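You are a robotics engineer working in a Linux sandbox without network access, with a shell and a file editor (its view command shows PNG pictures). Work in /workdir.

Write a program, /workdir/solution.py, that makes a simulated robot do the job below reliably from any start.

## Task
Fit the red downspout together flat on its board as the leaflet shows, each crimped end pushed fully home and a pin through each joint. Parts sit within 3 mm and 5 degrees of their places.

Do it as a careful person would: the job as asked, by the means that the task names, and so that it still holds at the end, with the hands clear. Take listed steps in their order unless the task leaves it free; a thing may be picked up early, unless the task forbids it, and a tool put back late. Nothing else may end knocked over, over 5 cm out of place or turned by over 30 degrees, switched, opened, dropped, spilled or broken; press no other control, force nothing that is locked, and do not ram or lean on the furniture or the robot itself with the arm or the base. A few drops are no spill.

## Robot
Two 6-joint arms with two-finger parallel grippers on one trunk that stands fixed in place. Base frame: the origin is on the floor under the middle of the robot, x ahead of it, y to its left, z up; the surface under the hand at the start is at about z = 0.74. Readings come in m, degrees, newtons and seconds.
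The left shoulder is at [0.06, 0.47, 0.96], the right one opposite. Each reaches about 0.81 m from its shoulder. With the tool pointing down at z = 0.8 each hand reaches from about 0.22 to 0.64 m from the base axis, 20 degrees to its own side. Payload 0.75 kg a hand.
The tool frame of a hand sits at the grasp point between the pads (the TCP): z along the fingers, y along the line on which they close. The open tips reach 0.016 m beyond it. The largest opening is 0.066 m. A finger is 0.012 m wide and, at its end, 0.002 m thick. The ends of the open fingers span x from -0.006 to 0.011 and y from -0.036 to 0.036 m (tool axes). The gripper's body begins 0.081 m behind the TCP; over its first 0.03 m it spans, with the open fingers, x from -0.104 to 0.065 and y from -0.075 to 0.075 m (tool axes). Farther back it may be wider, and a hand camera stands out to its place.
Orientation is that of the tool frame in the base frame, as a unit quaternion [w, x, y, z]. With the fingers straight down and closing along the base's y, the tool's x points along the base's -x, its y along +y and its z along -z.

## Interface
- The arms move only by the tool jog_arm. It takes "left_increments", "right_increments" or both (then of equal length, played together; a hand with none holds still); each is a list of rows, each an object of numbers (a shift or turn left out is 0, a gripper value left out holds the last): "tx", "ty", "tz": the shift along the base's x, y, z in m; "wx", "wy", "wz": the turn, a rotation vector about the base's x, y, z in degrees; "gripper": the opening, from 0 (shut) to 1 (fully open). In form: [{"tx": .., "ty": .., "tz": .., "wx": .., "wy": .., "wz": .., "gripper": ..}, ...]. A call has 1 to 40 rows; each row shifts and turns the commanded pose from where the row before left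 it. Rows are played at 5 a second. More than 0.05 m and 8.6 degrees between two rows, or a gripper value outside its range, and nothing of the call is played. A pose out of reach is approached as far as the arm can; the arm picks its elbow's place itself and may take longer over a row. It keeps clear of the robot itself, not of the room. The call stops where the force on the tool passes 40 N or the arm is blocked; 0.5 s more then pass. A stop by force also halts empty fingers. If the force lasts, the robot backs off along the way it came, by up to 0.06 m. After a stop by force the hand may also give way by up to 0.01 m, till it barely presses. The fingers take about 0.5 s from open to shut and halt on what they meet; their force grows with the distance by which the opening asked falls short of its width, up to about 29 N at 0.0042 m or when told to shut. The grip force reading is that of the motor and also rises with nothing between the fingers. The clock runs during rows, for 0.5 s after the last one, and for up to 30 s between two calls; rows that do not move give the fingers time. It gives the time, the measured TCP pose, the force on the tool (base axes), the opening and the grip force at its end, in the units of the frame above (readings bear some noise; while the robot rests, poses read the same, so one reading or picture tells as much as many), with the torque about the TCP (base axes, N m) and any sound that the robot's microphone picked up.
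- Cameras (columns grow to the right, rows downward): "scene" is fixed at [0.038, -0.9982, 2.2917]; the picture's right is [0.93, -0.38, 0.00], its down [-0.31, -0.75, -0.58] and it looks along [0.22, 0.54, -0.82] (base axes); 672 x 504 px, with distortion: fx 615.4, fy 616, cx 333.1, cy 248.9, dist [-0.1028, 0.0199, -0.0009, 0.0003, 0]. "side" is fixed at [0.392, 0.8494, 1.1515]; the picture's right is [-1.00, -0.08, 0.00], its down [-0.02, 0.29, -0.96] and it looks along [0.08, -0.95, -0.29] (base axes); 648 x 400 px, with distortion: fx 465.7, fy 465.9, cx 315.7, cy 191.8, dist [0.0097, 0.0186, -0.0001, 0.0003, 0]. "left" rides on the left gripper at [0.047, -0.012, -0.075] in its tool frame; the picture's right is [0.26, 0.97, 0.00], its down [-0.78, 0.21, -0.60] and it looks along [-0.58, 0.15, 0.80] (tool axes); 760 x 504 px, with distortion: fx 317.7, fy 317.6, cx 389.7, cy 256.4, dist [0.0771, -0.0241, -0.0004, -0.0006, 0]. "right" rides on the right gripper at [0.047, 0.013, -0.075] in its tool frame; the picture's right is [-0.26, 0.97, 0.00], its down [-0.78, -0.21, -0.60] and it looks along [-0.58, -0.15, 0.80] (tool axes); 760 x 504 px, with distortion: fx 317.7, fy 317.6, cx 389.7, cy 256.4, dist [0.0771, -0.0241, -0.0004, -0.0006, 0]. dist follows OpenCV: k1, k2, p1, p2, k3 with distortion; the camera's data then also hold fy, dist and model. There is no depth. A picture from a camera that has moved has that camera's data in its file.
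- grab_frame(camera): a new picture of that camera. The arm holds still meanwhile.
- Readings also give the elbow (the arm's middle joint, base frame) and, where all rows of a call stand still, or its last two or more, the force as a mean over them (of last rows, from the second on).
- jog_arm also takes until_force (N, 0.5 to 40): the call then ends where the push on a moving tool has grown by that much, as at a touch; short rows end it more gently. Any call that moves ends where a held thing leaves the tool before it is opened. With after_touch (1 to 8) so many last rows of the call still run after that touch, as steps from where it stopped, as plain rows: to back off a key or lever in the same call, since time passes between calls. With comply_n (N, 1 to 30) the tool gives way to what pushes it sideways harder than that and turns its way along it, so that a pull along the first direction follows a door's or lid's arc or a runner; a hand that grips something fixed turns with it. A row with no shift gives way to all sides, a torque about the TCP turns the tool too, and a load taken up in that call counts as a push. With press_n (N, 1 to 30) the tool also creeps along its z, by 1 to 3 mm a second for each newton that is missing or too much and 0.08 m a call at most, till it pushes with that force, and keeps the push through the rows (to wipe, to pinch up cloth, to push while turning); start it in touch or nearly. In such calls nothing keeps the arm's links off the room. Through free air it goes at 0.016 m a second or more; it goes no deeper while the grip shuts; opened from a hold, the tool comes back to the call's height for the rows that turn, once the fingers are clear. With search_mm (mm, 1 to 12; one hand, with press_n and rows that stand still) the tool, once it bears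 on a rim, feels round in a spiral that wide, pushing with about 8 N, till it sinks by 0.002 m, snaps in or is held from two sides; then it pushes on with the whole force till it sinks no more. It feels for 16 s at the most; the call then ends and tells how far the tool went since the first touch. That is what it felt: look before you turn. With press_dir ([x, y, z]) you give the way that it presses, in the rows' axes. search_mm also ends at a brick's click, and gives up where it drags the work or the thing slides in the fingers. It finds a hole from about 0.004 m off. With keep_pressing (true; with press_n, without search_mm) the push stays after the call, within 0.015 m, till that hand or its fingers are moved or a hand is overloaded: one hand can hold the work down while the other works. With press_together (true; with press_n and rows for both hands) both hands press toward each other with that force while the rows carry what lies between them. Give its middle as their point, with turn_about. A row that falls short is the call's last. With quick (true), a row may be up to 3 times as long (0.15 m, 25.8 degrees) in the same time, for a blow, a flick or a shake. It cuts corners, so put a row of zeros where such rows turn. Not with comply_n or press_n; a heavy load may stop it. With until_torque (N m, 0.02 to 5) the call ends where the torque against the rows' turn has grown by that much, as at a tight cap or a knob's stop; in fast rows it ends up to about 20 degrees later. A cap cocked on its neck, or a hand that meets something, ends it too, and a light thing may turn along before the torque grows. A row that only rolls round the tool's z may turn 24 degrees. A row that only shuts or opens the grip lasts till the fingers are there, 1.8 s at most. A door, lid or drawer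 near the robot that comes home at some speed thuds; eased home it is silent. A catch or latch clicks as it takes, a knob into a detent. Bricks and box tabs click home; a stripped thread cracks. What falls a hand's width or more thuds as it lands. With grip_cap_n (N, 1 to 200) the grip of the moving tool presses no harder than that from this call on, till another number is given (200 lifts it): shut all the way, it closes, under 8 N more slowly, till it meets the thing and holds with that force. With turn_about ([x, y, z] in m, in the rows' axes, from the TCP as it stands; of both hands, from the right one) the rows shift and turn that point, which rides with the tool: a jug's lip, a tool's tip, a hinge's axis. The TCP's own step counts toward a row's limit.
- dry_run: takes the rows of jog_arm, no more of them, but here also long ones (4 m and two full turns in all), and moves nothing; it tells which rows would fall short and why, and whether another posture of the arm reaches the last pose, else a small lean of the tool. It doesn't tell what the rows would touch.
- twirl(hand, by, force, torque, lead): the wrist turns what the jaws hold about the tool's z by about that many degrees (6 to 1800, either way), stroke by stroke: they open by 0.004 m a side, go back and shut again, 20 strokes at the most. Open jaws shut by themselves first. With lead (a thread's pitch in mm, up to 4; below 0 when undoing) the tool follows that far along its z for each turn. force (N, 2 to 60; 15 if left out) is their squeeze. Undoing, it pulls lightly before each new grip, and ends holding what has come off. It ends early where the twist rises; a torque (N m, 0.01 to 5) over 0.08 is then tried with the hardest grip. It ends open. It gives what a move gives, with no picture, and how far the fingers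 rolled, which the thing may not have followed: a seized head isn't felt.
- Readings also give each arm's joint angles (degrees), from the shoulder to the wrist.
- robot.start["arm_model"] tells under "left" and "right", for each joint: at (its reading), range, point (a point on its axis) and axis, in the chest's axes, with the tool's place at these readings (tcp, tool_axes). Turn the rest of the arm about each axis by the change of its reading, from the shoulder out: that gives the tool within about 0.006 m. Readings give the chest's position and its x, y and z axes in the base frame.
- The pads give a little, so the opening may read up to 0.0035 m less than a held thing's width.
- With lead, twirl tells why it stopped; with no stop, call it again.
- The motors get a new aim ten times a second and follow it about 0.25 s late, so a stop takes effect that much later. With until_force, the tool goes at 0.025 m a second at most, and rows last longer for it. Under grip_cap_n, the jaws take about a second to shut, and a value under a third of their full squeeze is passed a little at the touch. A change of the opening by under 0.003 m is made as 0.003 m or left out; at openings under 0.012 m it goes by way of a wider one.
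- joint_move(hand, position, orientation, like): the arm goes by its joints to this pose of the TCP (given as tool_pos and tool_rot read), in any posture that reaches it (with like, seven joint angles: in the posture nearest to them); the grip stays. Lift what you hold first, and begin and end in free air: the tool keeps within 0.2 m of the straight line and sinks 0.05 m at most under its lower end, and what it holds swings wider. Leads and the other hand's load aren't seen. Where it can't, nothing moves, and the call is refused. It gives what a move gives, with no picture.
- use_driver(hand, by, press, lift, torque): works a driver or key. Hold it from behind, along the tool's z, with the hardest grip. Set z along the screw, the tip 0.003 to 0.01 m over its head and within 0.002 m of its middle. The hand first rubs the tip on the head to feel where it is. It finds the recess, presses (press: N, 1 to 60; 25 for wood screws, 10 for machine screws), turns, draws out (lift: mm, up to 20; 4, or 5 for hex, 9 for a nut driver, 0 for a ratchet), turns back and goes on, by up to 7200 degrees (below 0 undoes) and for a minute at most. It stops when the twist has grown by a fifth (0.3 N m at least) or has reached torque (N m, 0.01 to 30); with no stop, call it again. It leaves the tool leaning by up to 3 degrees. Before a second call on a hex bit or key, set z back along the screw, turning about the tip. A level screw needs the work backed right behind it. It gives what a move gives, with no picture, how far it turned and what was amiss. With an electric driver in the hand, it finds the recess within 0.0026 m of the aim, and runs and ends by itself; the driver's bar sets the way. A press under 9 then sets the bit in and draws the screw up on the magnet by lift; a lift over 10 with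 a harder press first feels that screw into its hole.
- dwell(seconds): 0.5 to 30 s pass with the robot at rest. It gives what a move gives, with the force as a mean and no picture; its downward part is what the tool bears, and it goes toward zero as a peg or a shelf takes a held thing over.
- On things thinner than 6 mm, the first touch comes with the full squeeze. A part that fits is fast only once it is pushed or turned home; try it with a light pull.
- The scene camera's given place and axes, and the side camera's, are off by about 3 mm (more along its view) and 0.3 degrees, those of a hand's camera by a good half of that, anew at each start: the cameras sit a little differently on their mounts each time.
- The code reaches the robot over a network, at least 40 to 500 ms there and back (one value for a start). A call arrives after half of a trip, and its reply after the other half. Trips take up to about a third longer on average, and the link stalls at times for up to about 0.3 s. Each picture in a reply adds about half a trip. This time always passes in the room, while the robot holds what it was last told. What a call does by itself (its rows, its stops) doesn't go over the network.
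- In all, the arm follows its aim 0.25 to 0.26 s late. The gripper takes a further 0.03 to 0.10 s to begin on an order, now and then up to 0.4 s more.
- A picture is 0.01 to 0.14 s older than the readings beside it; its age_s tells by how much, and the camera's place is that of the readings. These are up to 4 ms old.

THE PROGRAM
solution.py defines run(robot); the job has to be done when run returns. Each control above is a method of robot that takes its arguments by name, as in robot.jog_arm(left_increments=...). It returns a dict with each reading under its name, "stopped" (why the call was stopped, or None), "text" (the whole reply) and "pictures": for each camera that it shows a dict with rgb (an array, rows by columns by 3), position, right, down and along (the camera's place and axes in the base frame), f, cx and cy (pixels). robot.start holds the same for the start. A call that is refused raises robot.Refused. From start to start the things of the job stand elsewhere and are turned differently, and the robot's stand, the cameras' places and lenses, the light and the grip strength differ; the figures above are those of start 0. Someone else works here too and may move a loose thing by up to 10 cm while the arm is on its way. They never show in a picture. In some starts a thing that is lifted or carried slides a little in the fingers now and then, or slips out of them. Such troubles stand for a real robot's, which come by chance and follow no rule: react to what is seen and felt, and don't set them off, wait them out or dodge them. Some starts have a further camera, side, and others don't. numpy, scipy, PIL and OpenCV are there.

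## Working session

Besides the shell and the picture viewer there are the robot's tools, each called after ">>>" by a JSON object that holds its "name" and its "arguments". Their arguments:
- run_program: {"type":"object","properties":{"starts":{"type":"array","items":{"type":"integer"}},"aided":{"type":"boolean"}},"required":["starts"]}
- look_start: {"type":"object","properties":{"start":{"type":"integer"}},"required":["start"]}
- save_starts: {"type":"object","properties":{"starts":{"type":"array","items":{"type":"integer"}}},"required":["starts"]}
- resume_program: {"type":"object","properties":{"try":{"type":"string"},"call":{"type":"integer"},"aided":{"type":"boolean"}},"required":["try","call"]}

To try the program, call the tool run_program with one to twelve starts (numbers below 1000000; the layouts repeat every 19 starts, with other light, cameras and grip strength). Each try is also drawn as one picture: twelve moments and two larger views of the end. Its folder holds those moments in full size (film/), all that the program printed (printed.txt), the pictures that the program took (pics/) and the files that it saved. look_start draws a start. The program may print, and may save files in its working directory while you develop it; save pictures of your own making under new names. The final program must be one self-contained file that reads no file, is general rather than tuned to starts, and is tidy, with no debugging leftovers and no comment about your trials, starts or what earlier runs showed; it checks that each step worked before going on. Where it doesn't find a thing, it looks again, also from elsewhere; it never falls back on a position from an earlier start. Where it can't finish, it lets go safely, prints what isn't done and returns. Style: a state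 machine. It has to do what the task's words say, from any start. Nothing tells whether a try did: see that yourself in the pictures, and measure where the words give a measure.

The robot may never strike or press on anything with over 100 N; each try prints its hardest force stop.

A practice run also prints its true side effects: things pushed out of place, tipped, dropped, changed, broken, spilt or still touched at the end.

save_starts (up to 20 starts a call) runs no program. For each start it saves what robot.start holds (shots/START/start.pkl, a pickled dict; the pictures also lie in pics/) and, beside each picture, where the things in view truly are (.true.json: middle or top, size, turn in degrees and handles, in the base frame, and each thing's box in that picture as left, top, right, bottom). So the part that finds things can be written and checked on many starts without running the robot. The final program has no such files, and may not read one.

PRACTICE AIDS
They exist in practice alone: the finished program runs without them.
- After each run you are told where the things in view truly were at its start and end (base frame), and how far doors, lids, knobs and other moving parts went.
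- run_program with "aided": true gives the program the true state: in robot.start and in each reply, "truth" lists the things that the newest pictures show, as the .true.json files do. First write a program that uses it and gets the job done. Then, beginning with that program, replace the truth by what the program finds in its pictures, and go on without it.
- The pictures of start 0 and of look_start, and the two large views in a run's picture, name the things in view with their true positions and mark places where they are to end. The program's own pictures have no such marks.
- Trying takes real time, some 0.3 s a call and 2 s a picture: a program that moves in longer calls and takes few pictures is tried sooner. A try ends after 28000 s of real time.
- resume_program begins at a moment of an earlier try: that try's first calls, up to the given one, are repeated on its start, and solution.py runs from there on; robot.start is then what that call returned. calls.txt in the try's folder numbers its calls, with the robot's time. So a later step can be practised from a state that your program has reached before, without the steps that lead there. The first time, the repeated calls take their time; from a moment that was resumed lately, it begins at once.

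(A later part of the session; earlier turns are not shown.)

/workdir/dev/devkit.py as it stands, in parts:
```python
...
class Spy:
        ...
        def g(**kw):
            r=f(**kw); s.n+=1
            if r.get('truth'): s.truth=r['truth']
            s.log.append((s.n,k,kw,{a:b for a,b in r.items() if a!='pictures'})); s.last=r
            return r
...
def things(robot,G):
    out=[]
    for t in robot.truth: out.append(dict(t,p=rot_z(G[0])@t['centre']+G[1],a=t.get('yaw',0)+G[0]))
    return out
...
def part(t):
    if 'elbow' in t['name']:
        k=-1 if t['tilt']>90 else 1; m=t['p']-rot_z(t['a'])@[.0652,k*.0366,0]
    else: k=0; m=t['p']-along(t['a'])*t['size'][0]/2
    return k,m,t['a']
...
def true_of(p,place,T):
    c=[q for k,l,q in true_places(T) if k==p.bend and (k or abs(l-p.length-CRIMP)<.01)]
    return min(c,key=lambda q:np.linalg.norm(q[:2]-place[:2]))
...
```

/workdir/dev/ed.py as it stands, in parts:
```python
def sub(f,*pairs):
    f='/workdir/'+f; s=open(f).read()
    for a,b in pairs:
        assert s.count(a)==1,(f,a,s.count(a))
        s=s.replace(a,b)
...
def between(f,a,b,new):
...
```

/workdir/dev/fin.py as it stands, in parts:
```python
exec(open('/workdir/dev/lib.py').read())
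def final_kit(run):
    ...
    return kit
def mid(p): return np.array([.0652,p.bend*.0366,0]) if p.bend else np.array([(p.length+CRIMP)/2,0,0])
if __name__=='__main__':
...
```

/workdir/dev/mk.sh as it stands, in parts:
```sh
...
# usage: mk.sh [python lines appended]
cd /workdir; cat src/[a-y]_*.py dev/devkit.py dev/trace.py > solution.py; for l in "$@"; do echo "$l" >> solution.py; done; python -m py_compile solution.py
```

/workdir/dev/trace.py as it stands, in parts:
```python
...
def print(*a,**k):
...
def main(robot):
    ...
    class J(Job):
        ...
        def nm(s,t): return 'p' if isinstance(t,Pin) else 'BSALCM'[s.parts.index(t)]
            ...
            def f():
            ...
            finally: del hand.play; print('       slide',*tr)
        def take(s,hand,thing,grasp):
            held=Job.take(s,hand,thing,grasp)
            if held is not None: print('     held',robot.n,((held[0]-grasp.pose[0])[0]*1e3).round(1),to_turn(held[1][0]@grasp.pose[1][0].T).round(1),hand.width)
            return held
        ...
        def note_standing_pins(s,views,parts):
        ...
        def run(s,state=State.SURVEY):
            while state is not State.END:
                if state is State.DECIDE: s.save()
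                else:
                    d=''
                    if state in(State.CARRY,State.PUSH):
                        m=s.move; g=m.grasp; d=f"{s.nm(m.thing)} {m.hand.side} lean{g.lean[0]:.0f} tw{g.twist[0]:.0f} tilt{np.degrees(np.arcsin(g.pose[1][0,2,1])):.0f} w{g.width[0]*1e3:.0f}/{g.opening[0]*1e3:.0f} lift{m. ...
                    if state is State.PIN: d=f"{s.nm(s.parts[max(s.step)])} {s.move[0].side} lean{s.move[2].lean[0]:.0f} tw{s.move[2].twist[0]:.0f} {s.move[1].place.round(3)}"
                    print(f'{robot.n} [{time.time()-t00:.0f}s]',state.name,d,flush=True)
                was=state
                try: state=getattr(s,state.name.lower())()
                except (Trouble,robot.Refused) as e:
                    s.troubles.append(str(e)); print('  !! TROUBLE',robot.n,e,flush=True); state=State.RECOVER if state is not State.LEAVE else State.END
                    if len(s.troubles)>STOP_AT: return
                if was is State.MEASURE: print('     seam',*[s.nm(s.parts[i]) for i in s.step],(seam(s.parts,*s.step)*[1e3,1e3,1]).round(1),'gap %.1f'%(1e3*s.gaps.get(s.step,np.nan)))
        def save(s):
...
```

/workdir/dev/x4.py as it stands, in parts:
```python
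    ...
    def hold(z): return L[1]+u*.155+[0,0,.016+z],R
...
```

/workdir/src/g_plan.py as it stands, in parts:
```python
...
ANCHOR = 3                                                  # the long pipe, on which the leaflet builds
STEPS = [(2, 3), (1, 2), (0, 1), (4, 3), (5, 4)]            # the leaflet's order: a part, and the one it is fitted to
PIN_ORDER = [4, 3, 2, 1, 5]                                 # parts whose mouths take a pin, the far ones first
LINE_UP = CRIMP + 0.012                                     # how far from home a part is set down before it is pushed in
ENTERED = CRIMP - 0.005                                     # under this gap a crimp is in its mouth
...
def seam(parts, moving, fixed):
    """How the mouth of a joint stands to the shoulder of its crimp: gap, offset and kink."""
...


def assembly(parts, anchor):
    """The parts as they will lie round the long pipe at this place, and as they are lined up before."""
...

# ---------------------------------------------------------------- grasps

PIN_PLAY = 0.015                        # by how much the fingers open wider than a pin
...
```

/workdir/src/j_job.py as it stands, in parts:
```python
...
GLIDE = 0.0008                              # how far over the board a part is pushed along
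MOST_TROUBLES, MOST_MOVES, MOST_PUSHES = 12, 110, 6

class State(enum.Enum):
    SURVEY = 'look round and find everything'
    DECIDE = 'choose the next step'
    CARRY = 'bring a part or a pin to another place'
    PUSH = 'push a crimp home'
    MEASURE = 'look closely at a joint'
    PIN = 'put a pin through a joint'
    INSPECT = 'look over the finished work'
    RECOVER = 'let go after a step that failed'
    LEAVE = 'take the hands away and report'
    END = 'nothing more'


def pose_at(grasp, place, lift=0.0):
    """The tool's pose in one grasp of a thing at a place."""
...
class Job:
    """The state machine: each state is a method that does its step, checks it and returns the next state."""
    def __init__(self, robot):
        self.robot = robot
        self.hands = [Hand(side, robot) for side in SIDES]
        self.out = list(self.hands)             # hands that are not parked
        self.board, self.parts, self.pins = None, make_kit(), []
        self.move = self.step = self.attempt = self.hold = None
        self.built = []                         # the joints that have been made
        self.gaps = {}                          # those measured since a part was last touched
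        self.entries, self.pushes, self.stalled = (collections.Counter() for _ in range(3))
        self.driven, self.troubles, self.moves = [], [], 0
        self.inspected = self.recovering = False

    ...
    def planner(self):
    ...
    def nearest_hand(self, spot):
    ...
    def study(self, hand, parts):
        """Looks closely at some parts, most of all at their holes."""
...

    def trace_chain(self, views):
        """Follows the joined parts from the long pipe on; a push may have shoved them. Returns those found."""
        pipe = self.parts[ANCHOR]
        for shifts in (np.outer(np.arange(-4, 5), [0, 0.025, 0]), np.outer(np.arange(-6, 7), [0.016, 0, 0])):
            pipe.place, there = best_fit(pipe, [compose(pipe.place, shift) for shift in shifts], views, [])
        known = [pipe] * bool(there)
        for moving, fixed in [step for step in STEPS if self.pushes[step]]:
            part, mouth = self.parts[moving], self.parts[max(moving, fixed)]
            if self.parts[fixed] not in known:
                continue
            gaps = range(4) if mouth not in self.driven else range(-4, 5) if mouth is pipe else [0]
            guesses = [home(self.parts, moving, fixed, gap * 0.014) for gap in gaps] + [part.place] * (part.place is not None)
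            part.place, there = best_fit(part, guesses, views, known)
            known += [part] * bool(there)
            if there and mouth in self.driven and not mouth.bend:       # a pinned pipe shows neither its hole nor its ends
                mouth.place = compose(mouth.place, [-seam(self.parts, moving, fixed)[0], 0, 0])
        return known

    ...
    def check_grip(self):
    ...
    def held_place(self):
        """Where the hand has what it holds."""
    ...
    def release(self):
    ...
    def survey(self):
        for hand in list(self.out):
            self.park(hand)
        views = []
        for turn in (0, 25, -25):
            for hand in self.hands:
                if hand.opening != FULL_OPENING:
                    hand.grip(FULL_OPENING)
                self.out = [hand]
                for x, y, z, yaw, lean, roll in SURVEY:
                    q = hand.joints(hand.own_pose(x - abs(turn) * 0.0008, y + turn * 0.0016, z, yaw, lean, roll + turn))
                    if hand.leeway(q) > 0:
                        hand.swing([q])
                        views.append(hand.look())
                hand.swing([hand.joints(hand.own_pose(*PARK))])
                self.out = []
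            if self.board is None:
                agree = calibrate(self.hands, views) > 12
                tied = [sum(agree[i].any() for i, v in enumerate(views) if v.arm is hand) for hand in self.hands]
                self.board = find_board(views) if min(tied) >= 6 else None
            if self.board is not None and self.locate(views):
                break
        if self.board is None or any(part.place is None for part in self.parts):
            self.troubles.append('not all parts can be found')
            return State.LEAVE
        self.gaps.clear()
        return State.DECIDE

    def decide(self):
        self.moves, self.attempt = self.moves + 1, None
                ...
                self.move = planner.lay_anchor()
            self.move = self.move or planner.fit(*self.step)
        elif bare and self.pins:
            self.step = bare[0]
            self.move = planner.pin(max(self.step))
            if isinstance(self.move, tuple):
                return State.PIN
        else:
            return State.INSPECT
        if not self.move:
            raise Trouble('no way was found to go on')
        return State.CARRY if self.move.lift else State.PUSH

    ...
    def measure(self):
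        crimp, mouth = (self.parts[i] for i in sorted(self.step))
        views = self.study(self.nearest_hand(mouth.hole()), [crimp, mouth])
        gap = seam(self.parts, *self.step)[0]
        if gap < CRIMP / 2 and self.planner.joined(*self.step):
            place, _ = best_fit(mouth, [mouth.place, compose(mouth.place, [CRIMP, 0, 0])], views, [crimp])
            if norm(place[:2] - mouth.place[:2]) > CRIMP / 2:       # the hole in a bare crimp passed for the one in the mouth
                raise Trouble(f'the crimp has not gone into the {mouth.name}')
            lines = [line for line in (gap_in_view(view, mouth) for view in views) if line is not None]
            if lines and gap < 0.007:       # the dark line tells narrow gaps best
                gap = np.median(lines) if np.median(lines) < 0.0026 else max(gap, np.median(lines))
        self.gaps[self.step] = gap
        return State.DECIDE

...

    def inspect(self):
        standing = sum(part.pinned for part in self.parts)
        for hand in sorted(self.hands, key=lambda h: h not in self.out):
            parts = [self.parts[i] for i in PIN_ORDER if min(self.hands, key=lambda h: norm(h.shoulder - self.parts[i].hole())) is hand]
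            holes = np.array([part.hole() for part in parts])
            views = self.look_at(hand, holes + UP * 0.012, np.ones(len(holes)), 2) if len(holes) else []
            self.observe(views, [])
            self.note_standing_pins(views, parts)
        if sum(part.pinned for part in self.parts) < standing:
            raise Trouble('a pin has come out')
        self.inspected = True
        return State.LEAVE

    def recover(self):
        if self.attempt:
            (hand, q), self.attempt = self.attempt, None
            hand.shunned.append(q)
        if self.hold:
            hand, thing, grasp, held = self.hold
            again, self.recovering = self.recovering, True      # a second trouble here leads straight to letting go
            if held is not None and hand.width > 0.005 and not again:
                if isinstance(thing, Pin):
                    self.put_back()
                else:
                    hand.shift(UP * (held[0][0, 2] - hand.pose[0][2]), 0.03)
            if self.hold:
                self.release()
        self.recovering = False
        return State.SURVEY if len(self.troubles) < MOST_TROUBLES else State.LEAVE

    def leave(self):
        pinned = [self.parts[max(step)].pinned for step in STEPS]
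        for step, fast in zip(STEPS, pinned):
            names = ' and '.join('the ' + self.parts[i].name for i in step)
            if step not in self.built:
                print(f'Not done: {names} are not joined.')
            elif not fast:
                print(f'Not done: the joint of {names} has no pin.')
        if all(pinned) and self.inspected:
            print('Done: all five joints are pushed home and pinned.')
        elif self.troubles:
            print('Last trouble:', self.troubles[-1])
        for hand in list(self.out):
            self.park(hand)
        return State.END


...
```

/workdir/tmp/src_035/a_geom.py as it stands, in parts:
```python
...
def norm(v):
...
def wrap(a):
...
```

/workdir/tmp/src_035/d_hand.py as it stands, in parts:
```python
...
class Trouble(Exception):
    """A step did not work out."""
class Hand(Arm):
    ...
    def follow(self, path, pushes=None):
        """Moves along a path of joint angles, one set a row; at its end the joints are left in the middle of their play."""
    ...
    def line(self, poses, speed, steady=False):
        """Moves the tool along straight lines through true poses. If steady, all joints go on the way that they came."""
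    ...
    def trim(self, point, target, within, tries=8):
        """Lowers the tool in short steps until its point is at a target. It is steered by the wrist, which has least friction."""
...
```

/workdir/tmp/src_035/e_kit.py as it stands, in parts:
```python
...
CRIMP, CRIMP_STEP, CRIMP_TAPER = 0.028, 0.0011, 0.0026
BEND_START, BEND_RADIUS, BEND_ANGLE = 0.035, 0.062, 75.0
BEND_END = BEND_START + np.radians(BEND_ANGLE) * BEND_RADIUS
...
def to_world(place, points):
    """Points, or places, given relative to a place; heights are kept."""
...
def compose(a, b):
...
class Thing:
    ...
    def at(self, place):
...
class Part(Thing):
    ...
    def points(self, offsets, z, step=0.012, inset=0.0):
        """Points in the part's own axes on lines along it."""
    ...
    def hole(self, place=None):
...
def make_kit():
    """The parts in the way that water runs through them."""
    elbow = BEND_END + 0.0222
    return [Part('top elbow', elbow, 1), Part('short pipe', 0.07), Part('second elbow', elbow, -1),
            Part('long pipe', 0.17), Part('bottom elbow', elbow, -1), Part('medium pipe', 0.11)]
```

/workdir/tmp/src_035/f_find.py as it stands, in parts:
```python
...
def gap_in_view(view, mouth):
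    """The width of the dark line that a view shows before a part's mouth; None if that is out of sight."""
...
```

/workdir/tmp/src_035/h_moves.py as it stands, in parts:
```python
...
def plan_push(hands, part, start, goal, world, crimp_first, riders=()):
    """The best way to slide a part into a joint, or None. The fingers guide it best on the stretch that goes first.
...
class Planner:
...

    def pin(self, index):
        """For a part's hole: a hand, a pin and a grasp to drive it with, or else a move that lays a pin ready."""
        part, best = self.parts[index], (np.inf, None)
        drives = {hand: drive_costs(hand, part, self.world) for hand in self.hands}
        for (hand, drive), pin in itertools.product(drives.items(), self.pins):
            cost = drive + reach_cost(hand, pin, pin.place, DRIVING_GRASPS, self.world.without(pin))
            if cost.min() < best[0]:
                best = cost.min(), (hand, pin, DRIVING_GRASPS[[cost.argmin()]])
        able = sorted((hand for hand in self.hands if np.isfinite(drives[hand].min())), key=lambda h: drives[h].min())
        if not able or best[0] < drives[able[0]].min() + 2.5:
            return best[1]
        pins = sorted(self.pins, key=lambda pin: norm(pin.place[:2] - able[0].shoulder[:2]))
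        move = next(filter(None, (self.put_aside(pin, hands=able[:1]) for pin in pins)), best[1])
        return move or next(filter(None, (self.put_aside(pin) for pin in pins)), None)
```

```bash
cd /workdir; cp -r src tmp/src_039; cat > tmp/e.py <<'EOF'
import sys; sys.path.insert(0,'/workdir/dev')
from ed import *
sub('src/e_kit.py',("BEND_START, BEND_RADIUS, BEND_ANGLE = 0.035, 0.062, 75.0","BEND_START, BEND_RADIUS, BEND_ANGLE = 0.0346, 0.0615, 75.0"),("BEND_END + 0.0222","BEND_END + 0.022"))
sub('dev/devkit.py',("[.0652,k*.0366,0]","[.0654,k*.0358,0]"))
sub('dev/fin.py',("[.0652,p.bend*.0366,0]","[.0654,p.bend*.0358,0]"))
sub('src/g_plan.py',
("LINE_UP =","BRANCHES = [(2, 1, 0), (4, 5)]                              # the parts that hang on each end of the long pipe\nLINE_UP ="),
("""# ---------------------------------------------------------------- grasps
""","""def skew(parts, branch):
    \"\"\"How far the parts of a branch lie from their places round the long pipe, at most.\"\"\"
    final = assembly(parts, parts[ANCHOR].place)[0]
    lines = {i: parts[i].points([0], 0, inset=0.01) for i in branch}
    return max(norm(to_world(parts[i].place, line) - to_world(final[i].place, line)).max() for i, line in lines.items())


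# ---------------------------------------------------------------- grasps
"""))
sub('src/h_moves.py',
("""    def pin(self, index):
""","""    def straighten(self, branch):
        \"\"\"A push of a branch's last part to its place; the pins make the others follow.\"\"\"
        *riders, last = (self.parts[i] for i in branch)
        goal = assembly(self.parts, self.parts[ANCHOR].place)[0][branch[-1]].place
        return plan_push(self.hands, last, last.place, goal, self.world, branch[-1] < ANCHOR, riders)

    def pin(self, index):
"""))
sub('src/j_job.py',
("MOST_TROUBLES, MOST_MOVES, MOST_PUSHES = 12, 110, 6","TOLERANCE, GOOD_SKEW = 0.003, 0.002         # how far a part may lie from its place, and how far it is left to\nMOST_TROUBLES, MOST_MOVES, MOST_PUSHES, MOST_NUDGES = 12, 130, 6, 4"),
("    INSPECT = 'look over the finished work'\n","    INSPECT = 'look over a finished branch'\n    STRAIGHTEN = 'take the kinks out of a pinned branch'\n"),
("self.move = self.step = self.attempt","self.move = self.step = self.branch = self.attempt"),
("""        self.gaps = {}                          # those measured since a part was last touched
        self.entries, self.pushes, self.stalled = (collections.Counter() for _ in range(3))
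""","""        self.gaps, self.skews = {}, {}          # of joints and branches, as measured since a part was last touched
        self.entries, self.pushes, self.stalled, self.nudges = (collections.Counter() for _ in range(4))
"""),
("self.inspected = self.recovering = False","self.recovering = False"),
("""            if there and mouth in self.driven and not mouth.bend:       # a pinned pipe shows neither its hole nor its ends
                mouth.place = compose(mouth.place, [-seam(self.parts, moving, fixed)[0], 0, 0])
""","""            if there and mouth in self.driven and not mouth.bend:
                self.place_by_seam((moving, fixed), views)
"""),
("""    def trace_chain(self, views):
""","""    def place_by_seam(self, step, views):
        \"\"\"A pinned pipe shows neither its hole nor its ends, so its place along its axis is taken from a seam.\"\"\"
        crimp, mouth = (self.parts[i] for i in sorted(step))
        pipe, closing = (crimp, 1) if mouth.bend else (mouth, -1)
        pipe.place = compose(pipe.place, [closing * seam(self.parts, *step)[0], 0, 0])
        pipe.place = compose(pipe.place, [-closing * min(dark_line(views, mouth) or 0, 0.002), 0, 0])

    def trace_chain(self, views):
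"""),
("""            lines = [line for line in (gap_in_view(view, mouth) for view in views) if line is not None]
            if lines and gap < 0.007:       # the dark line tells narrow gaps best
                gap = np.median(lines) if np.median(lines) < 0.0026 else max(gap, np.median(lines))
""","""            line = dark_line(views, mouth)
            if line is not None and gap < 0.007:       # the dark line tells narrow gaps best
                gap = line if line < 0.0026 else max(gap, line)
"""),
("""        self.gaps.clear()
        return State.DECIDE

    def decide""","""        self.gaps, self.skews = {}, {}
        return State.DECIDE

    def decide"""),
("""        else:
            return State.INSPECT
""","""        else:
            for self.branch in sorted(BRANCHES, key=lambda branch: branch != self.branch):
                if self.branch not in self.skews:
                    return State.INSPECT
                if not bare and self.skews[self.branch] > GOOD_SKEW and self.nudges[self.branch] < MOST_NUDGES:
                    self.move = planner.straighten(self.branch)
                    if self.move:
                        return State.STRAIGHTEN
            return State.LEAVE
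"""),
("""        if all(pinned) and self.inspected:
            print('Done: all five joints are pushed home and pinned.')
""","""        skews = [self.skews.get(branch, np.nan) for branch in BRANCHES]
        for branch, off in zip(BRANCHES, skews):
            if all(pinned) and not off <= TOLERANCE:
                print(f'Not done: the end with the {self.parts[branch[-1]].name}',
                      'is not checked.' if np.isnan(off) else f'lies {off * 1000:.1f} mm from its place.')
        if all(pinned) and np.max(skews) <= TOLERANCE:
            print(f'Done: all five joints are pushed home and pinned; the parts lie within {max(skews) * 1000:.1f} mm of their places.')
"""))
between('src/j_job.py',"    def inspect(self):","    def recover(self):","""    def inspect(self):
        parts = [self.parts[i] for i in (ANCHOR, *self.branch)]
        pinned = [part for part in parts if part.pinned]
        views = self.study(self.nearest_hand(parts[2].hole()), parts)
        for step in zip(self.branch, (ANCHOR, *self.branch)):
            if self.parts[max(step)].pinned and step != STEPS[-1]:      # the last pipe shows its free end
                self.place_by_seam(step, views)
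        self.note_standing_pins(views, pinned)
        if not all(part.pinned for part in pinned):
            raise Trouble('a pin has come out')
        self.skews[self.branch] = skew(self.parts, self.branch)
        return State.DECIDE

    def straighten(self):
        hand, part, goal = self.move.hand, self.move.thing, self.move.places[-1]
        self.skews.clear()
        self.nudges[self.branch] += 1
        held = self.take(hand, part, self.move.grasp)
        if held is None:
            return State.DECIDE
        pose, unloaded = pose_at(held, goal, GLIDE), hand.bias.copy()
        hand.line([pose], 0.01)
        hand.trim(np.zeros(3), pose[0], 0.0005)
        hand.bias = unloaded
        self.check_grip()
        self.release()
        final = assembly(self.parts, self.parts[ANCHOR].place)[0]
        for i in self.branch:
            self.parts[i].place = final[i].place
        return State.DECIDE

""")
s=open('/workdir/src/f_find.py').read().rstrip('\n')+'''


def dark_line(views, mouth):
    """The width of the gap before a part's mouth, by all the views that show it, or None."""
    widths = [width for width in (gap_in_view(view, mouth) for view in views) if width is not None]
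    return np.median(widths) if widths else None


'''
open('/workdir/src/f_find.py','w').write(s)
sub('dev/trace.py',
("if state in(State.CARRY,State.PUSH):","if state in(State.CARRY,State.PUSH,State.STRAIGHTEN):"),
("                if was is State.MEASURE:","""                if was is State.INSPECT and s.branch in s.skews:
                    fin=assembly(s.parts,s.parts[3].place)[0]; f=lambda k,fin:[s.nm(s.parts[i])+str((np.r_[(to_world(k[i].place,k[i].middle)-to_world(fin[i].place,k[i].middle))[:2]*1e3,wrap(k[i].place[2]-fin[i].place[2])]).round(1)) for i in s.branch]
                    print('     skew %.1f'%(1e3*s.skews[s.branch]),*f(s.parts,fin),'L',s.parts[3].place)
                    if robot.truth and s.G is not None:
                        robot.grab_frame(camera='scene'); T=things(robot,s.G)
                        try: k=[p.at(true_of(p,p.place,T)) for p in s.parts]; print('     true    ',*f(k,assembly(k,k[3].place)[0]),'L',k[3].place)
                        except ValueError: pass
                if was is State.MEASURE:"""),
("        def take(s,hand,thing,grasp):","""        def straighten(s):
            hand=s.move.hand; old=hand.play; tr=[]
            def pl(r):
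                old(r)
                if s.hold and s.hold[3] is not None:
                    p=s.held_place(); g=s.move.places[-1]; m=s.move.thing.middle; tr.append(str(np.r_[(to_world(p,m)-to_world(g,m))[:2]*1e3,wrap(p[2]-g[2]),(hand.pose[0][2]-s.hold[3][0][0,2])*1e3].round(1)))
            hand.play=pl
            try: return Job.straighten(s)
            finally: del hand.play; print('       nudge',*tr)
        def take(s,hand,thing,grasp):"""))
EOF
python tmp/e.py; tail -5 runs/039_start128/trace.txt | cut -c1-200; python dev/fin.py 039; for r in 128 130 139 137; do grep INSPECT runs/039_start$r/trace.txt; done; bash dev/mk.sh "STOP_AT=2" "RESUME=('039_start128',643)"
```

```text
     seen 655
     standing [[1, 1], [1, 1], [1, 1]]
655 [2585s] LEAVE 
Done: all five joints are pushed home and pinned.
TRUE seams [ 2.  -0.9 -3. ] [ 0.   0.7 -1. ] [0.3 1.  0. ] [1.4 1.  0. ] [ 0.2 -1.7  0. ]
039_start128 kink -3 -1  0  0  0 | to neighbour 2.4 0.3 0.3 1.3 0.6 | to long pipe  2.4  6.2 12.3  1.3  0.8
039_start130 kink -1 -1  0 -3  0 | to neighbour 1.4 0.3 0.5 3.8 0.3 | to long pipe  1.4  2.7  5.5  3.8  8.8
039_start131 kink  0  0  0  0  1 | to neighbour 1.1 0.3 0.8 1.1 0.5 | to long pipe  1.1  1.0  1.2  1.1  1.2
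039_start133 kink  1  0 -1  0  0 | to neighbour 1.2 0.8 1.5 0.4 0.4 | to long pipe  1.2  2.2  3.2  0.4  0.8
039_start134 kink -1  0  0  0  1 | to neighbour 1.5 0.4 1.0 1.3 1.9 | to long pipe  1.5  1.7  3.8  1.3  2.1
039_start136 kink  0  0  0  0  0 | to neighbour 0.6 0.7 1.0 1.4 1.2 | to long pipe  0.6  1.1  2.0  1.4  1.6
039_start137 kink  0  1 -2 -2  0 | to neighbour 0.2 1.7 1.9 3.0 0.4 | to long pipe  0.2  1.8  2.8  3.0  6.6
039_start139 kink -3  0  0  0  0 | to neighbour 2.7 0.8 0.8 1.4 0.9 | to long pipe  2.7  7.3 11.7  1.4  1.4
039_start145 kink -1  0  0  0  0 | to neighbour 0.9 0.9 0.4 2.0 0.4 | to long pipe  0.9  2.8  3.8  2.0  2.1
039_start146 kink  0  0  0  0 -1 | to neighbour 1.5 1.0 0.6 0.6 1.8 | to long pipe  1.5  0.7  1.4  0.6  1.6
643 [2544s] INSPECT 
696 [2919s] INSPECT 
657 [2810s] INSPECT 
542 [2180s] INSPECT 
```

```bash
cd /workdir; ls; ls dev runs | tail -60; wc -l src/*; cat dev/mk.sh
```

```text
__pycache__
dev
pics
runs
shots
solution.py
src
start0
tmp
023_start26
023_start27
023_start28
024_start1
024_start11
025_start1
025_start11
026_start11
027_start11
028_start100
028_start101
028_start102
028_start103
028_start104
028_start105
028_start106
028_start107
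028_start108
028_start109
029_start101
030_start109
030_start110
030_start111
030_start112
030_start113
030_start114
030_start115
030_start116
030_start117
030_start118
031_start113
032_start113
033_start113
033_start117
034_start113
035_start110
035_start113
035_start116
035_start119
035_start120
035_start121
035_start122
035_start123
035_start124
035_start125
035_start126
035_start127
036_start126
037_start126
038_start146
039_start128
039_start130
039_start131
039_start133
039_start134
039_start136
039_start137
039_start139
039_start145
039_start146
    82 src/a_geom.py
    73 src/b_arm.py
   199 src/c_view.py
   146 src/d_hand.py
   128 src/e_kit.py
   292 src/f_find.py
   214 src/g_plan.py
   306 src/h_moves.py
    71 src/i_route.py
   566 src/j_job.py
  2077 total
#!/bin/bash
# usage: mk.sh [python lines appended]
cd /workdir; cat src/[a-y]_*.py dev/devkit.py dev/trace.py > solution.py; for l in "$@"; do echo "$l" >> solution.py; done; python -m py_compile solution.py
```

```bash
cd /workdir; cat src/j_job.py
```

```text
# ---------------------------------------------------------------- the job

# Poses for a look round, given for the left hand: x, y, z, yaw, lean, roll.
PARK = (0.28, 0.52, 1.05, 0, 0, 0)
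SURVEY = [(0.34, 0.42, 1.06, 0, 0, 0), (0.50, 0.44, 1.04, 0, 0, 0), (0.55, 0.28, 0.95, -60, 22, 35),
          (0.48, 0.16, 1.04, -20, 5, 20), (0.34, 0.14, 1.06, -20, 0, 20), (0.32, 0.16, 0.93, -45, 35, 0),
          (0.44, 0.04, 0.94, -48, 12, -70), (0.46, 0.10, 0.93, 10, 18, 100), (0.50, 0.22, 0.94, -30, -18, 0),
          (0.27, 0.20, 1.05, -30, -8, 30), (0.27, 0.42, 1.05, 0, -8, 0)]
PIN_COUNT = len(STEPS)
SEAT = PIN_SHANK - (TOP_Z - HOLE_Z)         # how far below the hole the tip of a seated pin is
# Where a pin is tried in its first, second and third go at a hole: how far beyond it and beside it.
FEELS = [[(0, 0), (0, 0), (-0.003, 0)], [(0, 0), (0.003, 0), (-0.005, 0)], [(0, 0), (0, 0.0025), (0, -0.0025)]]
SIDESTEPS = [0, 0, 0.0015, -0.0015]          # how far to the side a crimp is aimed in its first, second, ... go at a mouth
GLIDE = 0.0008                              # how far over the board a part is pushed along
TOLERANCE, GOOD_SKEW = 0.003, 0.002         # how far a part may lie from its place, and how far it is left to
MOST_TROUBLES, MOST_MOVES, MOST_PUSHES, MOST_NUDGES = 12, 130, 6, 4


class State(enum.Enum):
    SURVEY = 'look round and find everything'
    DECIDE = 'choose the next step'
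    CARRY = 'bring a part or a pin to another place'
    PUSH = 'push a crimp home'
    MEASURE = 'look closely at a joint'
    PIN = 'put a pin through a joint'
    INSPECT = 'look over a finished branch'
    STRAIGHTEN = 'take the kinks out of a pinned branch'
    RECOVER = 'let go after a step that failed'
    LEAVE = 'take the hands away and report'
    END = 'nothing more'


def pose_at(grasp, place, lift=0.0):
    """The tool's pose in one grasp of a thing at a place."""
    p, r = tool_poses(grasp, place, lift)
    return p[0, 0], r[0, 0]


class Job:
    """The state machine: each state is a method that does its step, checks it and returns the next state."""

    def __init__(self, robot):
        self.robot = robot
        self.hands = [Hand(side, robot) for side in SIDES]
        self.out = list(self.hands)             # hands that are not parked
        self.board, self.parts, self.pins = None, make_kit(), []
        self.move = self.step = self.branch = self.attempt = self.hold = None
        self.built = []                         # the joints that have been made
        self.gaps, self.skews = {}, {}          # of joints and branches, as measured since a part was last touched
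        self.entries, self.pushes, self.stalled, self.nudges = (collections.Counter() for _ in range(4))
        self.driven, self.troubles, self.moves = [], [], 0
        self.recovering = False

    def run(self):
        state = State.SURVEY
        while state is not State.END:
            try:
                state = getattr(self, state.name.lower())()
            except (Trouble, self.robot.Refused) as trouble:
                self.troubles.append(str(trouble))
                state = State.RECOVER if state is not State.LEAVE else State.END

    @property
    def world(self):
        return World(self.board, [part for part in self.parts if part.place is not None] + self.pins)

    @property
    def planner(self):
        return Planner(self.hands, self.board, self.parts, self.pins)

    # -------- going about

    def park(self, hand):
        goal = hand.joints(hand.own_pose(*PARK))
        hand.swing([goal] if self.board is None else route(hand, goal, self.world))
        self.out.remove(hand)

    def bring_out(self, hand):
        """Only one hand is over the board at a time."""
        for other in [h for h in self.out if h is not hand]:
            self.park(other)
        self.out = [hand]

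    def travel(self, hand, goal, opening, world=None):
        world = world or self.world
        if hand.leeway(goal) < -2:
            raise Trouble(f'the {hand.side} hand does not reach there')
        self.bring_out(hand)
        if opening != hand.opening:
            ends, cost = exits(hand, hand.goal, world)
            if len(ends) and headroom(hand, hand.pose, hand.opening) < 0:
                hand.swing([ends[cost.argmin()]])
            hand.grip(opening)
        hand.swing(route(hand, goal, world))

    def look_at(self, hand, spots, weights, count):
        views = []
        for q in viewpoints(hand, spots, weights, self.world, count):
            self.travel(hand, q, FULL_OPENING)
            views.append(hand.look())
        return views

    def nearest_hand(self, spot):
        return min(self.hands, key=lambda hand: norm(hand.shoulder - spot) - 0.03 * (hand in self.out))

    # -------- keeping track of things

    def refit(self, part, views, reach):
        """Brings a part's place up to date if the views show enough of it. Returns whether its hole or pin bears that out."""
        others = [p for p in self.parts if p is not part and p.place is not None]
        place, merit, holes = fit_part(part, part.place, views, others, reach)
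        if merit + 40 * holes < -20:
            raise Trouble(f'the {part.name} is not where it was')
        if merit + 40 * holes > 30:
            part.place = place
        return holes > 0 or part.pinned

    def refind(self, pin, views):
        for reach in (0.005, 0.018):
            found = fit_pin(views, pin.place, reach, self.parts, 0.04)
            if found and norm(found[1][:2] - pin.place[:2]) < reach - 0.001 and all(
                    norm(found[1][:2] - other.place[:2]) > 0.01 for other in self.pins if other is not pin):
                pin.place = found[1]
                return
        raise Trouble('a pin is not where it was')

    def observe(self, views, things, reach=0.006):
        """Brings the places of some things up to date, and makes sure that nothing else in sight has moved."""
        for part in [t for t in things if isinstance(t, Part)]:
            self.refit(part, views, reach)
        if any(at_odds(view, self.board, self.parts) for view in views):
            raise Trouble('a part is not where it was')
        for pin in self.pins:
            if pin in things or any(astray(view, pin, self.parts) for view in views):
                self.refind(pin, views)

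    def study(self, hand, parts):
        """Looks closely at some parts, most of all at their holes."""
        spots = [to_world(p.place, p.points([-0.036, 0.036], TOP_Z - 0.01, 0.025)) for p in parts]
        weights = [np.full(len(s), 1 / len(s)) for s in spots] + [np.full(len(parts), 0.7)]
        views = self.look_at(hand, np.concatenate(spots + [[p.hole() for p in parts]]), np.concatenate(weights), 1 + len(parts))
        for part in parts:
            if not views or not self.refit(part, views, 0.012):
                views += self.look_at(self.nearest_hand(part.hole()), part.hole()[None], np.ones(1), 2)
                if not views or not self.refit(part, views, 0.012):
                    raise Trouble(f'the hole in the {part.name} is not where it should be')
        self.observe(views, parts, 0.004)
        return views

    def note_standing_pins(self, views, parts):
        for part in parts:
            votes = [vote for vote in (pin_stands(view, part) for view in views) if vote is not None]
            if votes:
                part.pinned = bool(np.mean(votes) > 0.4)

    def place_by_seam(self, step, views):
        """A pinned pipe shows neither its hole nor its ends, so its place along its axis is taken from a seam."""
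        crimp, mouth = (self.parts[i] for i in sorted(step))
        pipe, closing = (crimp, 1) if mouth.bend else (mouth, -1)
        pipe.place = compose(pipe.place, [closing * seam(self.parts, *step)[0], 0, 0])
        pipe.place = compose(pipe.place, [-closing * min(dark_line(views, mouth) or 0, 0.002), 0, 0])

    def trace_chain(self, views):
        """Follows the joined parts from the long pipe on; a push may have shoved them. Returns those found."""
        pipe = self.parts[ANCHOR]
        for shifts in (np.outer(np.arange(-4, 5), [0, 0.025, 0]), np.outer(np.arange(-6, 7), [0.016, 0, 0])):
            pipe.place, there = best_fit(pipe, [compose(pipe.place, shift) for shift in shifts], views, [])
        known = [pipe] * bool(there)
        for moving, fixed in [step for step in STEPS if self.pushes[step]]:
            part, mouth = self.parts[moving], self.parts[max(moving, fixed)]
            if self.parts[fixed] not in known:
                continue
            gaps = range(4) if mouth not in self.driven else range(-4, 5) if mouth is pipe else [0]
            guesses = [home(self.parts, moving, fixed, gap * 0.014) for gap in gaps] + [part.place] * (part.place is not None)
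            part.place, there = best_fit(part, guesses, views, known)
            known += [part] * bool(there)
            if there and mouth in self.driven and not mouth.bend:
                self.place_by_seam((moving, fixed), views)
        return known

    def locate(self, views):
        """Finds the parts and pins in some views. Returns whether all of them are there."""
        known = self.trace_chain(views) if self.pushes[STEPS[0]] and self.parts[ANCHOR].place is not None else []
        missing = [part for part in self.parts if part not in known]
        for part in missing:
            part.place = None
        search_parts(missing, views, self.board, known)
        if any(part.place is None for part in self.parts):
            return False
        final = assembly(self.parts, self.parts[ANCHOR].place)[0]
        (a, a_home), (b, b_home) = [(self.parts[i], final[i].place) for i in (2, 4)]
        if norm((a.place - a_home)[:2]) + norm((b.place - b_home)[:2]) > norm((b.place - a_home)[:2]) + norm((a.place - b_home)[:2]):
            a.place, b.place = b.place, a.place
        self.note_standing_pins(views, self.driven)
        lying = PIN_COUNT - sum(part.pinned for part in self.parts)
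        self.pins = [Pin(place) for place in find_pins(views, self.board, self.parts)[:lying]]
        return len(self.pins) == lying

    # -------- taking and letting go

    def take(self, hand, thing, grasp):
        """Looks at a thing, comes down round it and shuts the fingers.

        Returns the grasp as it came about, or None if the thing lies otherwise than was planned for."""
        planned, taking, is_pin = compose(thing.place, thing.middle), grasp.taking(), isinstance(thing, Pin)
        self.attempt = hand, hand.joints(pose_at(taking, thing.place))
        self.travel(hand, hand.joints(pose_at(taking, thing.place, thing.hover)), grasp.opening[0])
        self.observe([hand.look()], [thing])
        off = relative(planned, compose(thing.place, thing.middle))
        if norm(off[:2]) > 0.003 or abs(off[2]) > 5:
            return None
        self.hold = hand, thing, grasp, None
        over, close, down = (pose_at(taking, thing.place, lift) for lift in (thing.hover, thing.skim, -0.003 * is_pin))
        hand.run_up(over, close, down, 0.0015)
        hand.learn(0.6)
        hand.line([down], 0.04, steady=True)
        if hand.miss()[2] < -0.009:
            raise Trouble(f'the fingers met something on their way round the {thing.name}')
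        hand.grip(0)
        self.check_grip()
        p, r = hand.pose
        across = np.r_[r[:2, 1], 0] / norm(r[:2, 1])
        slide = p - pose_at(taking, thing.place)[0]
        slide -= across * (slide @ across)
        if is_pin:
            slide[2] = (FINGERTIP @ grasp.pose[1][0].T)[:, 2].min() - (FINGERTIP @ r.T)[:, 2].min()
        back = rot_z(heading(grasp.pose[1][0][:, 1]) - heading(across))
        held = grasp.pose[0] + back @ slide, (back @ r)[None]
        self.hold = hand, thing, grasp, held
        return held

    def check_grip(self):
        hand, thing, grasp, _ = self.hold
        if not -0.0045 < hand.width - grasp.width[0] < 0.003:
            raise Trouble(f'the {thing.name} is not properly between the fingers')

    def held_place(self):
        """Where the hand has what it holds."""
        (p, r), held = self.hold[0].pose, self.hold[3]
        yaw = heading(r[:, 1]) - heading(held[1][0, :, 1])
        return np.r_[(p - rot_z(yaw) @ held[0][0])[:2], yaw]

    def release(self):
        hand, thing, grasp, _ = self.hold
        hand.relax()
        hand.grip(grasp.opening[0])
        self.hold, hand.load = None, np.zeros((0, 4))
        hand.shift(UP * thing.hover, 0.05)

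    def set_down(self, place):
        hand, thing, _, held = self.hold
        over, close, down = (pose_at(held, place, lift) for lift in (0.02, 0.008, -0.001))
        hand.run_up(over, close, down, 0.002, 2)
        hand.learn(0.6)
        hand.line([down], 0.03, steady=True)
        thing.place = self.held_place()
        self.release()

    def put_back(self):
        """Lays a held pin down where it was taken."""
        hand, pin, _, held = self.hold
        self.travel(hand, hand.joints(pose_at(held, pin.place, pin.hover)), 0, self.world.without(pin))
        self.set_down(pin.place)

    # -------- joining

    def ajar(self, step, next_to_pin):
        """Whether a joint may stand too far open."""
        if step not in self.gaps:
            return next_to_pin or seam(self.parts, *step)[0] > 0.0055
        allowed = 0.0025 if not next_to_pin else 0.0005 if self.stalled[step] else 0.0012
        return self.gaps[step] > allowed and self.pushes[step] < MOST_PUSHES

    def slide_home(self, moving, fixed, shut):
        """Lines the held part up and slides it in until its seam comes to shut, where the joint is closed. The crimp
        creeps over the rim; if it has caught on it before, it goes in only a little way, and a little to one side."""
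        hand, part, _, held = self.hold
        part.place = self.held_place()
        gap, offset, _ = seam(self.parts, moving, fixed) - [shut, 0, 0]
        stop = -0.001

        def pose(back, lift=GLIDE):
            return pose_at(held, home(self.parts, moving, fixed, shut + back, offset), lift)

        if gap < ENTERED:
            hand.way = 0.7 * np.sign(hand.joints(pose(gap - 0.01)) - hand.joints(pose(gap)))
        else:
            start, gap, offset = max(gap, LINE_UP), CRIMP + 0.002, SIDESTEPS[self.entries[self.step] % len(SIDESTEPS)]
            stop = CRIMP - 0.01 if self.entries[self.step] else stop
            self.entries[self.step] += 1
            hand.run_up(pose(start, 0.004), pose(gap + 0.004, 0.004), pose(0, 0.004), 0.001, 1)
            for _ in range(3):
                hand.run_up(pose(start + 0.002), pose(gap + 0.004), pose(0), 0.0015, 2)
                for back in (0.002, 0):
                    hand.line([pose(gap + back)], 0.01, steady=True)
                    off = norm(np.cross(hand.miss()[:3], pose(1)[0] - pose(0)[0]))
                    hand.learn(0.4)
                if off < 0.0012:
                    break
        unloaded = hand.bias.copy()
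        for _ in range(10):
            gap = max(gap - (0.003 if gap > CRIMP - 0.003 else 0.008), stop)
            hand.line([pose(gap)], 0.012, steady=True)
            part.place = self.held_place()
            if seam(self.parts, moving, fixed)[0] < shut + stop + 0.0007:
                break
            hand.learn(0.5)
        hand.bias = unloaded

    # -------- pinning

    def aim_pin(self, part, body, tip, rotation, feel):
        """Looks at the held pin and at a hole, and brings the tip just over it. Returns the tip and the spot aimed at."""
        hand, hole = self.hold[0], part.hole()
        self.check_grip()
        view, axis = hand.look(), (tip - body) / norm(tip - body)
        slide = slide_in_hand(view, body, axis)
        if not abs(slide) < 0.006:
            raise Trouble('the pin has slid in the fingers')
        tip, hole = tip + slide * axis, (find_hole(view, part, part.place) or [hole])[0]
        target = hole + rot_z(heading(rotation[:, 2])) @ [feel[0] - 0.0005, feel[1], 0] - 0.0006 * along(part.place[2])
        hand.run_up(*[(target + UP * lift - rotation @ tip, rotation) for lift in (0.019, 0.008, -SEAT)], 0.002)
        hand.trim(tip, target + UP * 0.0035, 0.0008)
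        return tip, target

    def sink_pin(self, part, tip, target):
        """Lowers the held pin with a light push. If it stalls, its tip is steered to the side where the crimp's hole
        lies when a joint stands a little open. Returns whether the pin is seated."""
        hand, stalls = self.hold[0], 0
        for _ in range(12):
            now, goal = (p + r @ tip - target for p, r in (hand.pose, hand.true_pose(hand.goal)))
            blocked = now[2] - goal[2] > 0.003
            stalls += blocked
            if blocked and -now[2] > SEAT - 0.0035 or stalls > 3:
                break
            steer = (-0.001 * stalls * along(part.place[2]) - now) * blocked
            lowest = max(now[2] - 0.0075, -SEAT - 0.0045, goal[2] - (0.0025 if goal[2] > -0.001 else 0.0075))
            hand.shift(np.r_[steer[:2], lowest - goal[2]], 0.015)
        return -now[2] > SEAT - 0.0035

    # -------- the states

    def survey(self):
        for hand in list(self.out):
            self.park(hand)
        views = []
        for turn in (0, 25, -25):
            for hand in self.hands:
                if hand.opening != FULL_OPENING:
                    hand.grip(FULL_OPENING)
                self.out = [hand]
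                for x, y, z, yaw, lean, roll in SURVEY:
                    q = hand.joints(hand.own_pose(x - abs(turn) * 0.0008, y + turn * 0.0016, z, yaw, lean, roll + turn))
                    if hand.leeway(q) > 0:
                        hand.swing([q])
                        views.append(hand.look())
                hand.swing([hand.joints(hand.own_pose(*PARK))])
                self.out = []
            if self.board is None:
                agree = calibrate(self.hands, views) > 12
                tied = [sum(agree[i].any() for i, v in enumerate(views) if v.arm is hand) for hand in self.hands]
                self.board = find_board(views) if min(tied) >= 6 else None
            if self.board is not None and self.locate(views):
                break
        if self.board is None or any(part.place is None for part in self.parts):
            self.troubles.append('not all parts can be found')
            return State.LEAVE
        self.gaps, self.skews = {}, {}
        return State.DECIDE

    def decide(self):
        self.moves, self.attempt = self.moves + 1, None
        if self.moves > MOST_MOVES or len(self.troubles) >= MOST_TROUBLES:
            return State.LEAVE
        planner = self.planner
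        self.built = built = planner.built()
        bare = [step for index in PIN_ORDER for step in STEPS if max(step) == index and not self.parts[index].pinned]
        for self.step in built:
            if self.step in bare and self.ajar(self.step, built == STEPS and self.step == bare[0]):
                if self.step not in self.gaps:
                    return State.MEASURE
                self.move = planner.fit(*self.step) or planner.fit(*self.step[::-1])
                if self.move:
                    return State.CARRY if self.move.lift else State.PUSH
        if built != STEPS:
            self.step = STEPS[len(built)]
            if self.step not in self.gaps and (self.pushes[self.step] or planner.joined(*self.step)):
                return State.MEASURE
            if planner.joined(*self.step):
                self.move = None
            elif built or planner.workable(self.parts[ANCHOR].place):
                self.move = planner.clear_pin()
            else:
                self.move = planner.lay_anchor()
            self.move = self.move or planner.fit(*self.step)
        elif bare and self.pins:
            self.step = bare[0]
            self.move = planner.pin(max(self.step))
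            if isinstance(self.move, tuple):
                return State.PIN
        else:
            for self.branch in sorted(BRANCHES, key=lambda branch: branch != self.branch):
                if self.branch not in self.skews:
                    return State.INSPECT
                if not bare and self.skews[self.branch] > GOOD_SKEW and self.nudges[self.branch] < MOST_NUDGES:
                    self.move = planner.straighten(self.branch)
                    if self.move:
                        return State.STRAIGHTEN
            return State.LEAVE
        if not self.move:
            raise Trouble('no way was found to go on')
        return State.CARRY if self.move.lift else State.PUSH

    def carry(self):
        move = self.move
        hand, thing = move.hand, move.thing
        held = self.take(hand, thing, move.grasp)
        if held is None:
            return State.DECIDE
        hand.line([pose_at(held, place, move.lift) for place in move.places] + [pose_at(held, move.places[-1], CARRY_LIFTS[0])], 0.08)
        self.check_grip()
        hand.learn(0.7)
        self.set_down(move.places[-1])
        if isinstance(thing, Pin):
            self.observe([hand.look()], [thing])
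            return State.DECIDE
        self.gaps.clear()
        if thing is self.parts[self.step[0]] and self.planner.joined(*self.step):
            return State.MEASURE
        self.study(hand, [thing])
        return State.DECIDE

    def push(self):
        part, gap = self.move.thing, self.gaps[self.step]
        self.gaps.clear()
        if self.take(self.move.hand, part, self.move.grasp) is None:
            return State.DECIDE
        self.pushes[self.step] += 1
        moving, fixed = self.step if part is self.parts[self.step[0]] else self.step[::-1]
        self.slide_home(moving, fixed, seam(self.parts, moving, fixed)[0] - gap)
        self.check_grip()
        self.release()
        return State.MEASURE

    def measure(self):
        crimp, mouth = (self.parts[i] for i in sorted(self.step))
        views = self.study(self.nearest_hand(mouth.hole()), [crimp, mouth])
        gap = seam(self.parts, *self.step)[0]
        if gap < CRIMP / 2 and self.planner.joined(*self.step):
            place, _ = best_fit(mouth, [mouth.place, compose(mouth.place, [CRIMP, 0, 0])], views, [crimp])
            if norm(place[:2] - mouth.place[:2]) > CRIMP / 2:       # the hole in a bare crimp passed for the one in the mouth
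                raise Trouble(f'the crimp has not gone into the {mouth.name}')
            line = dark_line(views, mouth)
            if line is not None and gap < 0.007:       # the dark line tells narrow gaps best
                gap = line if line < 0.0026 else max(gap, line)
        self.gaps[self.step] = gap
        return State.DECIDE

    def pin(self):
        (hand, pin, grasp), part = self.move, self.parts[max(self.step)]
        held = self.take(hand, pin, grasp)
        if held is None:
            return State.DECIDE
        held = held[0][0], held[1][0]
        body, tip = ((np.array([x, 0, PIN_Z]) - held[0]) @ held[1] for x in (0, PIN_BODY / 2 + PIN_SHANK))
        world = self.world.without(pin)
        cost, yaw = plan_drive(hand, part, held, world)
        if np.isinf(cost):
            raise Trouble(f'the hole in the {part.name} is out of reach')
        hand.load = np.array([[*body, 0.009], [*(body + tip) / 2, 0.005], [*tip, 0.004]])
        rotation = pin_poses(held, part.hole(), [yaw], 0)[1][0, 0]
        hand.shift(UP * pin.hover, 0.06)
        self.travel(hand, hand.joints((part.hole() + UP * 0.022 - rotation @ tip, rotation)), 0, world)
        self.gaps.clear()
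        for feel in FEELS[self.stalled[self.step] % len(FEELS)]:
            point, target = self.aim_pin(part, body, tip, rotation, feel)
            if self.sink_pin(part, point, target):
                break
            hand.relax()
            hand.shift(UP * (target[2] + 0.022 - (hand.pose[0] + rotation @ point)[2]), 0.04)
        else:
            self.stalled[self.step] += 1
            self.put_back()
            self.troubles.append(f'the pin does not go through the joint at the {part.name}')
            return State.DECIDE
        self.pins.remove(pin)
        self.driven.append(part)
        part.pinned = True
        self.release()
        self.note_standing_pins([hand.look()], [part])
        if not part.pinned:
            raise Trouble(f'the pin does not stand in the {part.name}')
        return State.DECIDE

    def inspect(self):
        parts = [self.parts[i] for i in (ANCHOR, *self.branch)]
        pinned = [part for part in parts if part.pinned]
        views = self.study(self.nearest_hand(parts[2].hole()), parts)
        for step in zip(self.branch, (ANCHOR, *self.branch)):
            if self.parts[max(step)].pinned and step != STEPS[-1]:      # the last pipe shows its free end
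                self.place_by_seam(step, views)
        self.note_standing_pins(views, pinned)
        if not all(part.pinned for part in pinned):
            raise Trouble('a pin has come out')
        self.skews[self.branch] = skew(self.parts, self.branch)
        return State.DECIDE

    def straighten(self):
        hand, part, goal = self.move.hand, self.move.thing, self.move.places[-1]
        self.skews.clear()
        self.nudges[self.branch] += 1
        held = self.take(hand, part, self.move.grasp)
        if held is None:
            return State.DECIDE
        pose, unloaded = pose_at(held, goal, GLIDE), hand.bias.copy()
        hand.line([pose], 0.01)
        hand.trim(np.zeros(3), pose[0], 0.0005)
        hand.bias = unloaded
        self.check_grip()
        self.release()
        final = assembly(self.parts, self.parts[ANCHOR].place)[0]
        for i in self.branch:
            self.parts[i].place = final[i].place
        return State.DECIDE

    def recover(self):
        if self.attempt:
            (hand, q), self.attempt = self.attempt, None
            hand.shunned.append(q)
        if self.hold:
            hand, thing, grasp, held = self.hold
            again, self.recovering = self.recovering, True      # a second trouble here leads straight to letting go
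            if held is not None and hand.width > 0.005 and not again:
                if isinstance(thing, Pin):
                    self.put_back()
                else:
                    hand.shift(UP * (held[0][0, 2] - hand.pose[0][2]), 0.03)
            if self.hold:
                self.release()
        self.recovering = False
        return State.SURVEY if len(self.troubles) < MOST_TROUBLES else State.LEAVE

    def leave(self):
        pinned = [self.parts[max(step)].pinned for step in STEPS]
        for step, fast in zip(STEPS, pinned):
            names = ' and '.join('the ' + self.parts[i].name for i in step)
            if step not in self.built:
                print(f'Not done: {names} are not joined.')
            elif not fast:
                print(f'Not done: the joint of {names} has no pin.')
        skews = [self.skews.get(branch, np.nan) for branch in BRANCHES]
        for branch, off in zip(BRANCHES, skews):
            if all(pinned) and not off <= TOLERANCE:
                print(f'Not done: the end with the {self.parts[branch[-1]].name}',
                      'is not checked.' if np.isnan(off) else f'lies {off * 1000:.1f} mm from its place.')
        if all(pinned) and np.max(skews) <= TOLERANCE:
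            print(f'Done: all five joints are pushed home and pinned; the parts lie within {max(skews) * 1000:.1f} mm of their places.')
        elif self.troubles:
            print('Last trouble:', self.troubles[-1])
        for hand in list(self.out):
            self.park(hand)
        return State.END


def run(robot):
    Job(robot).run()
```

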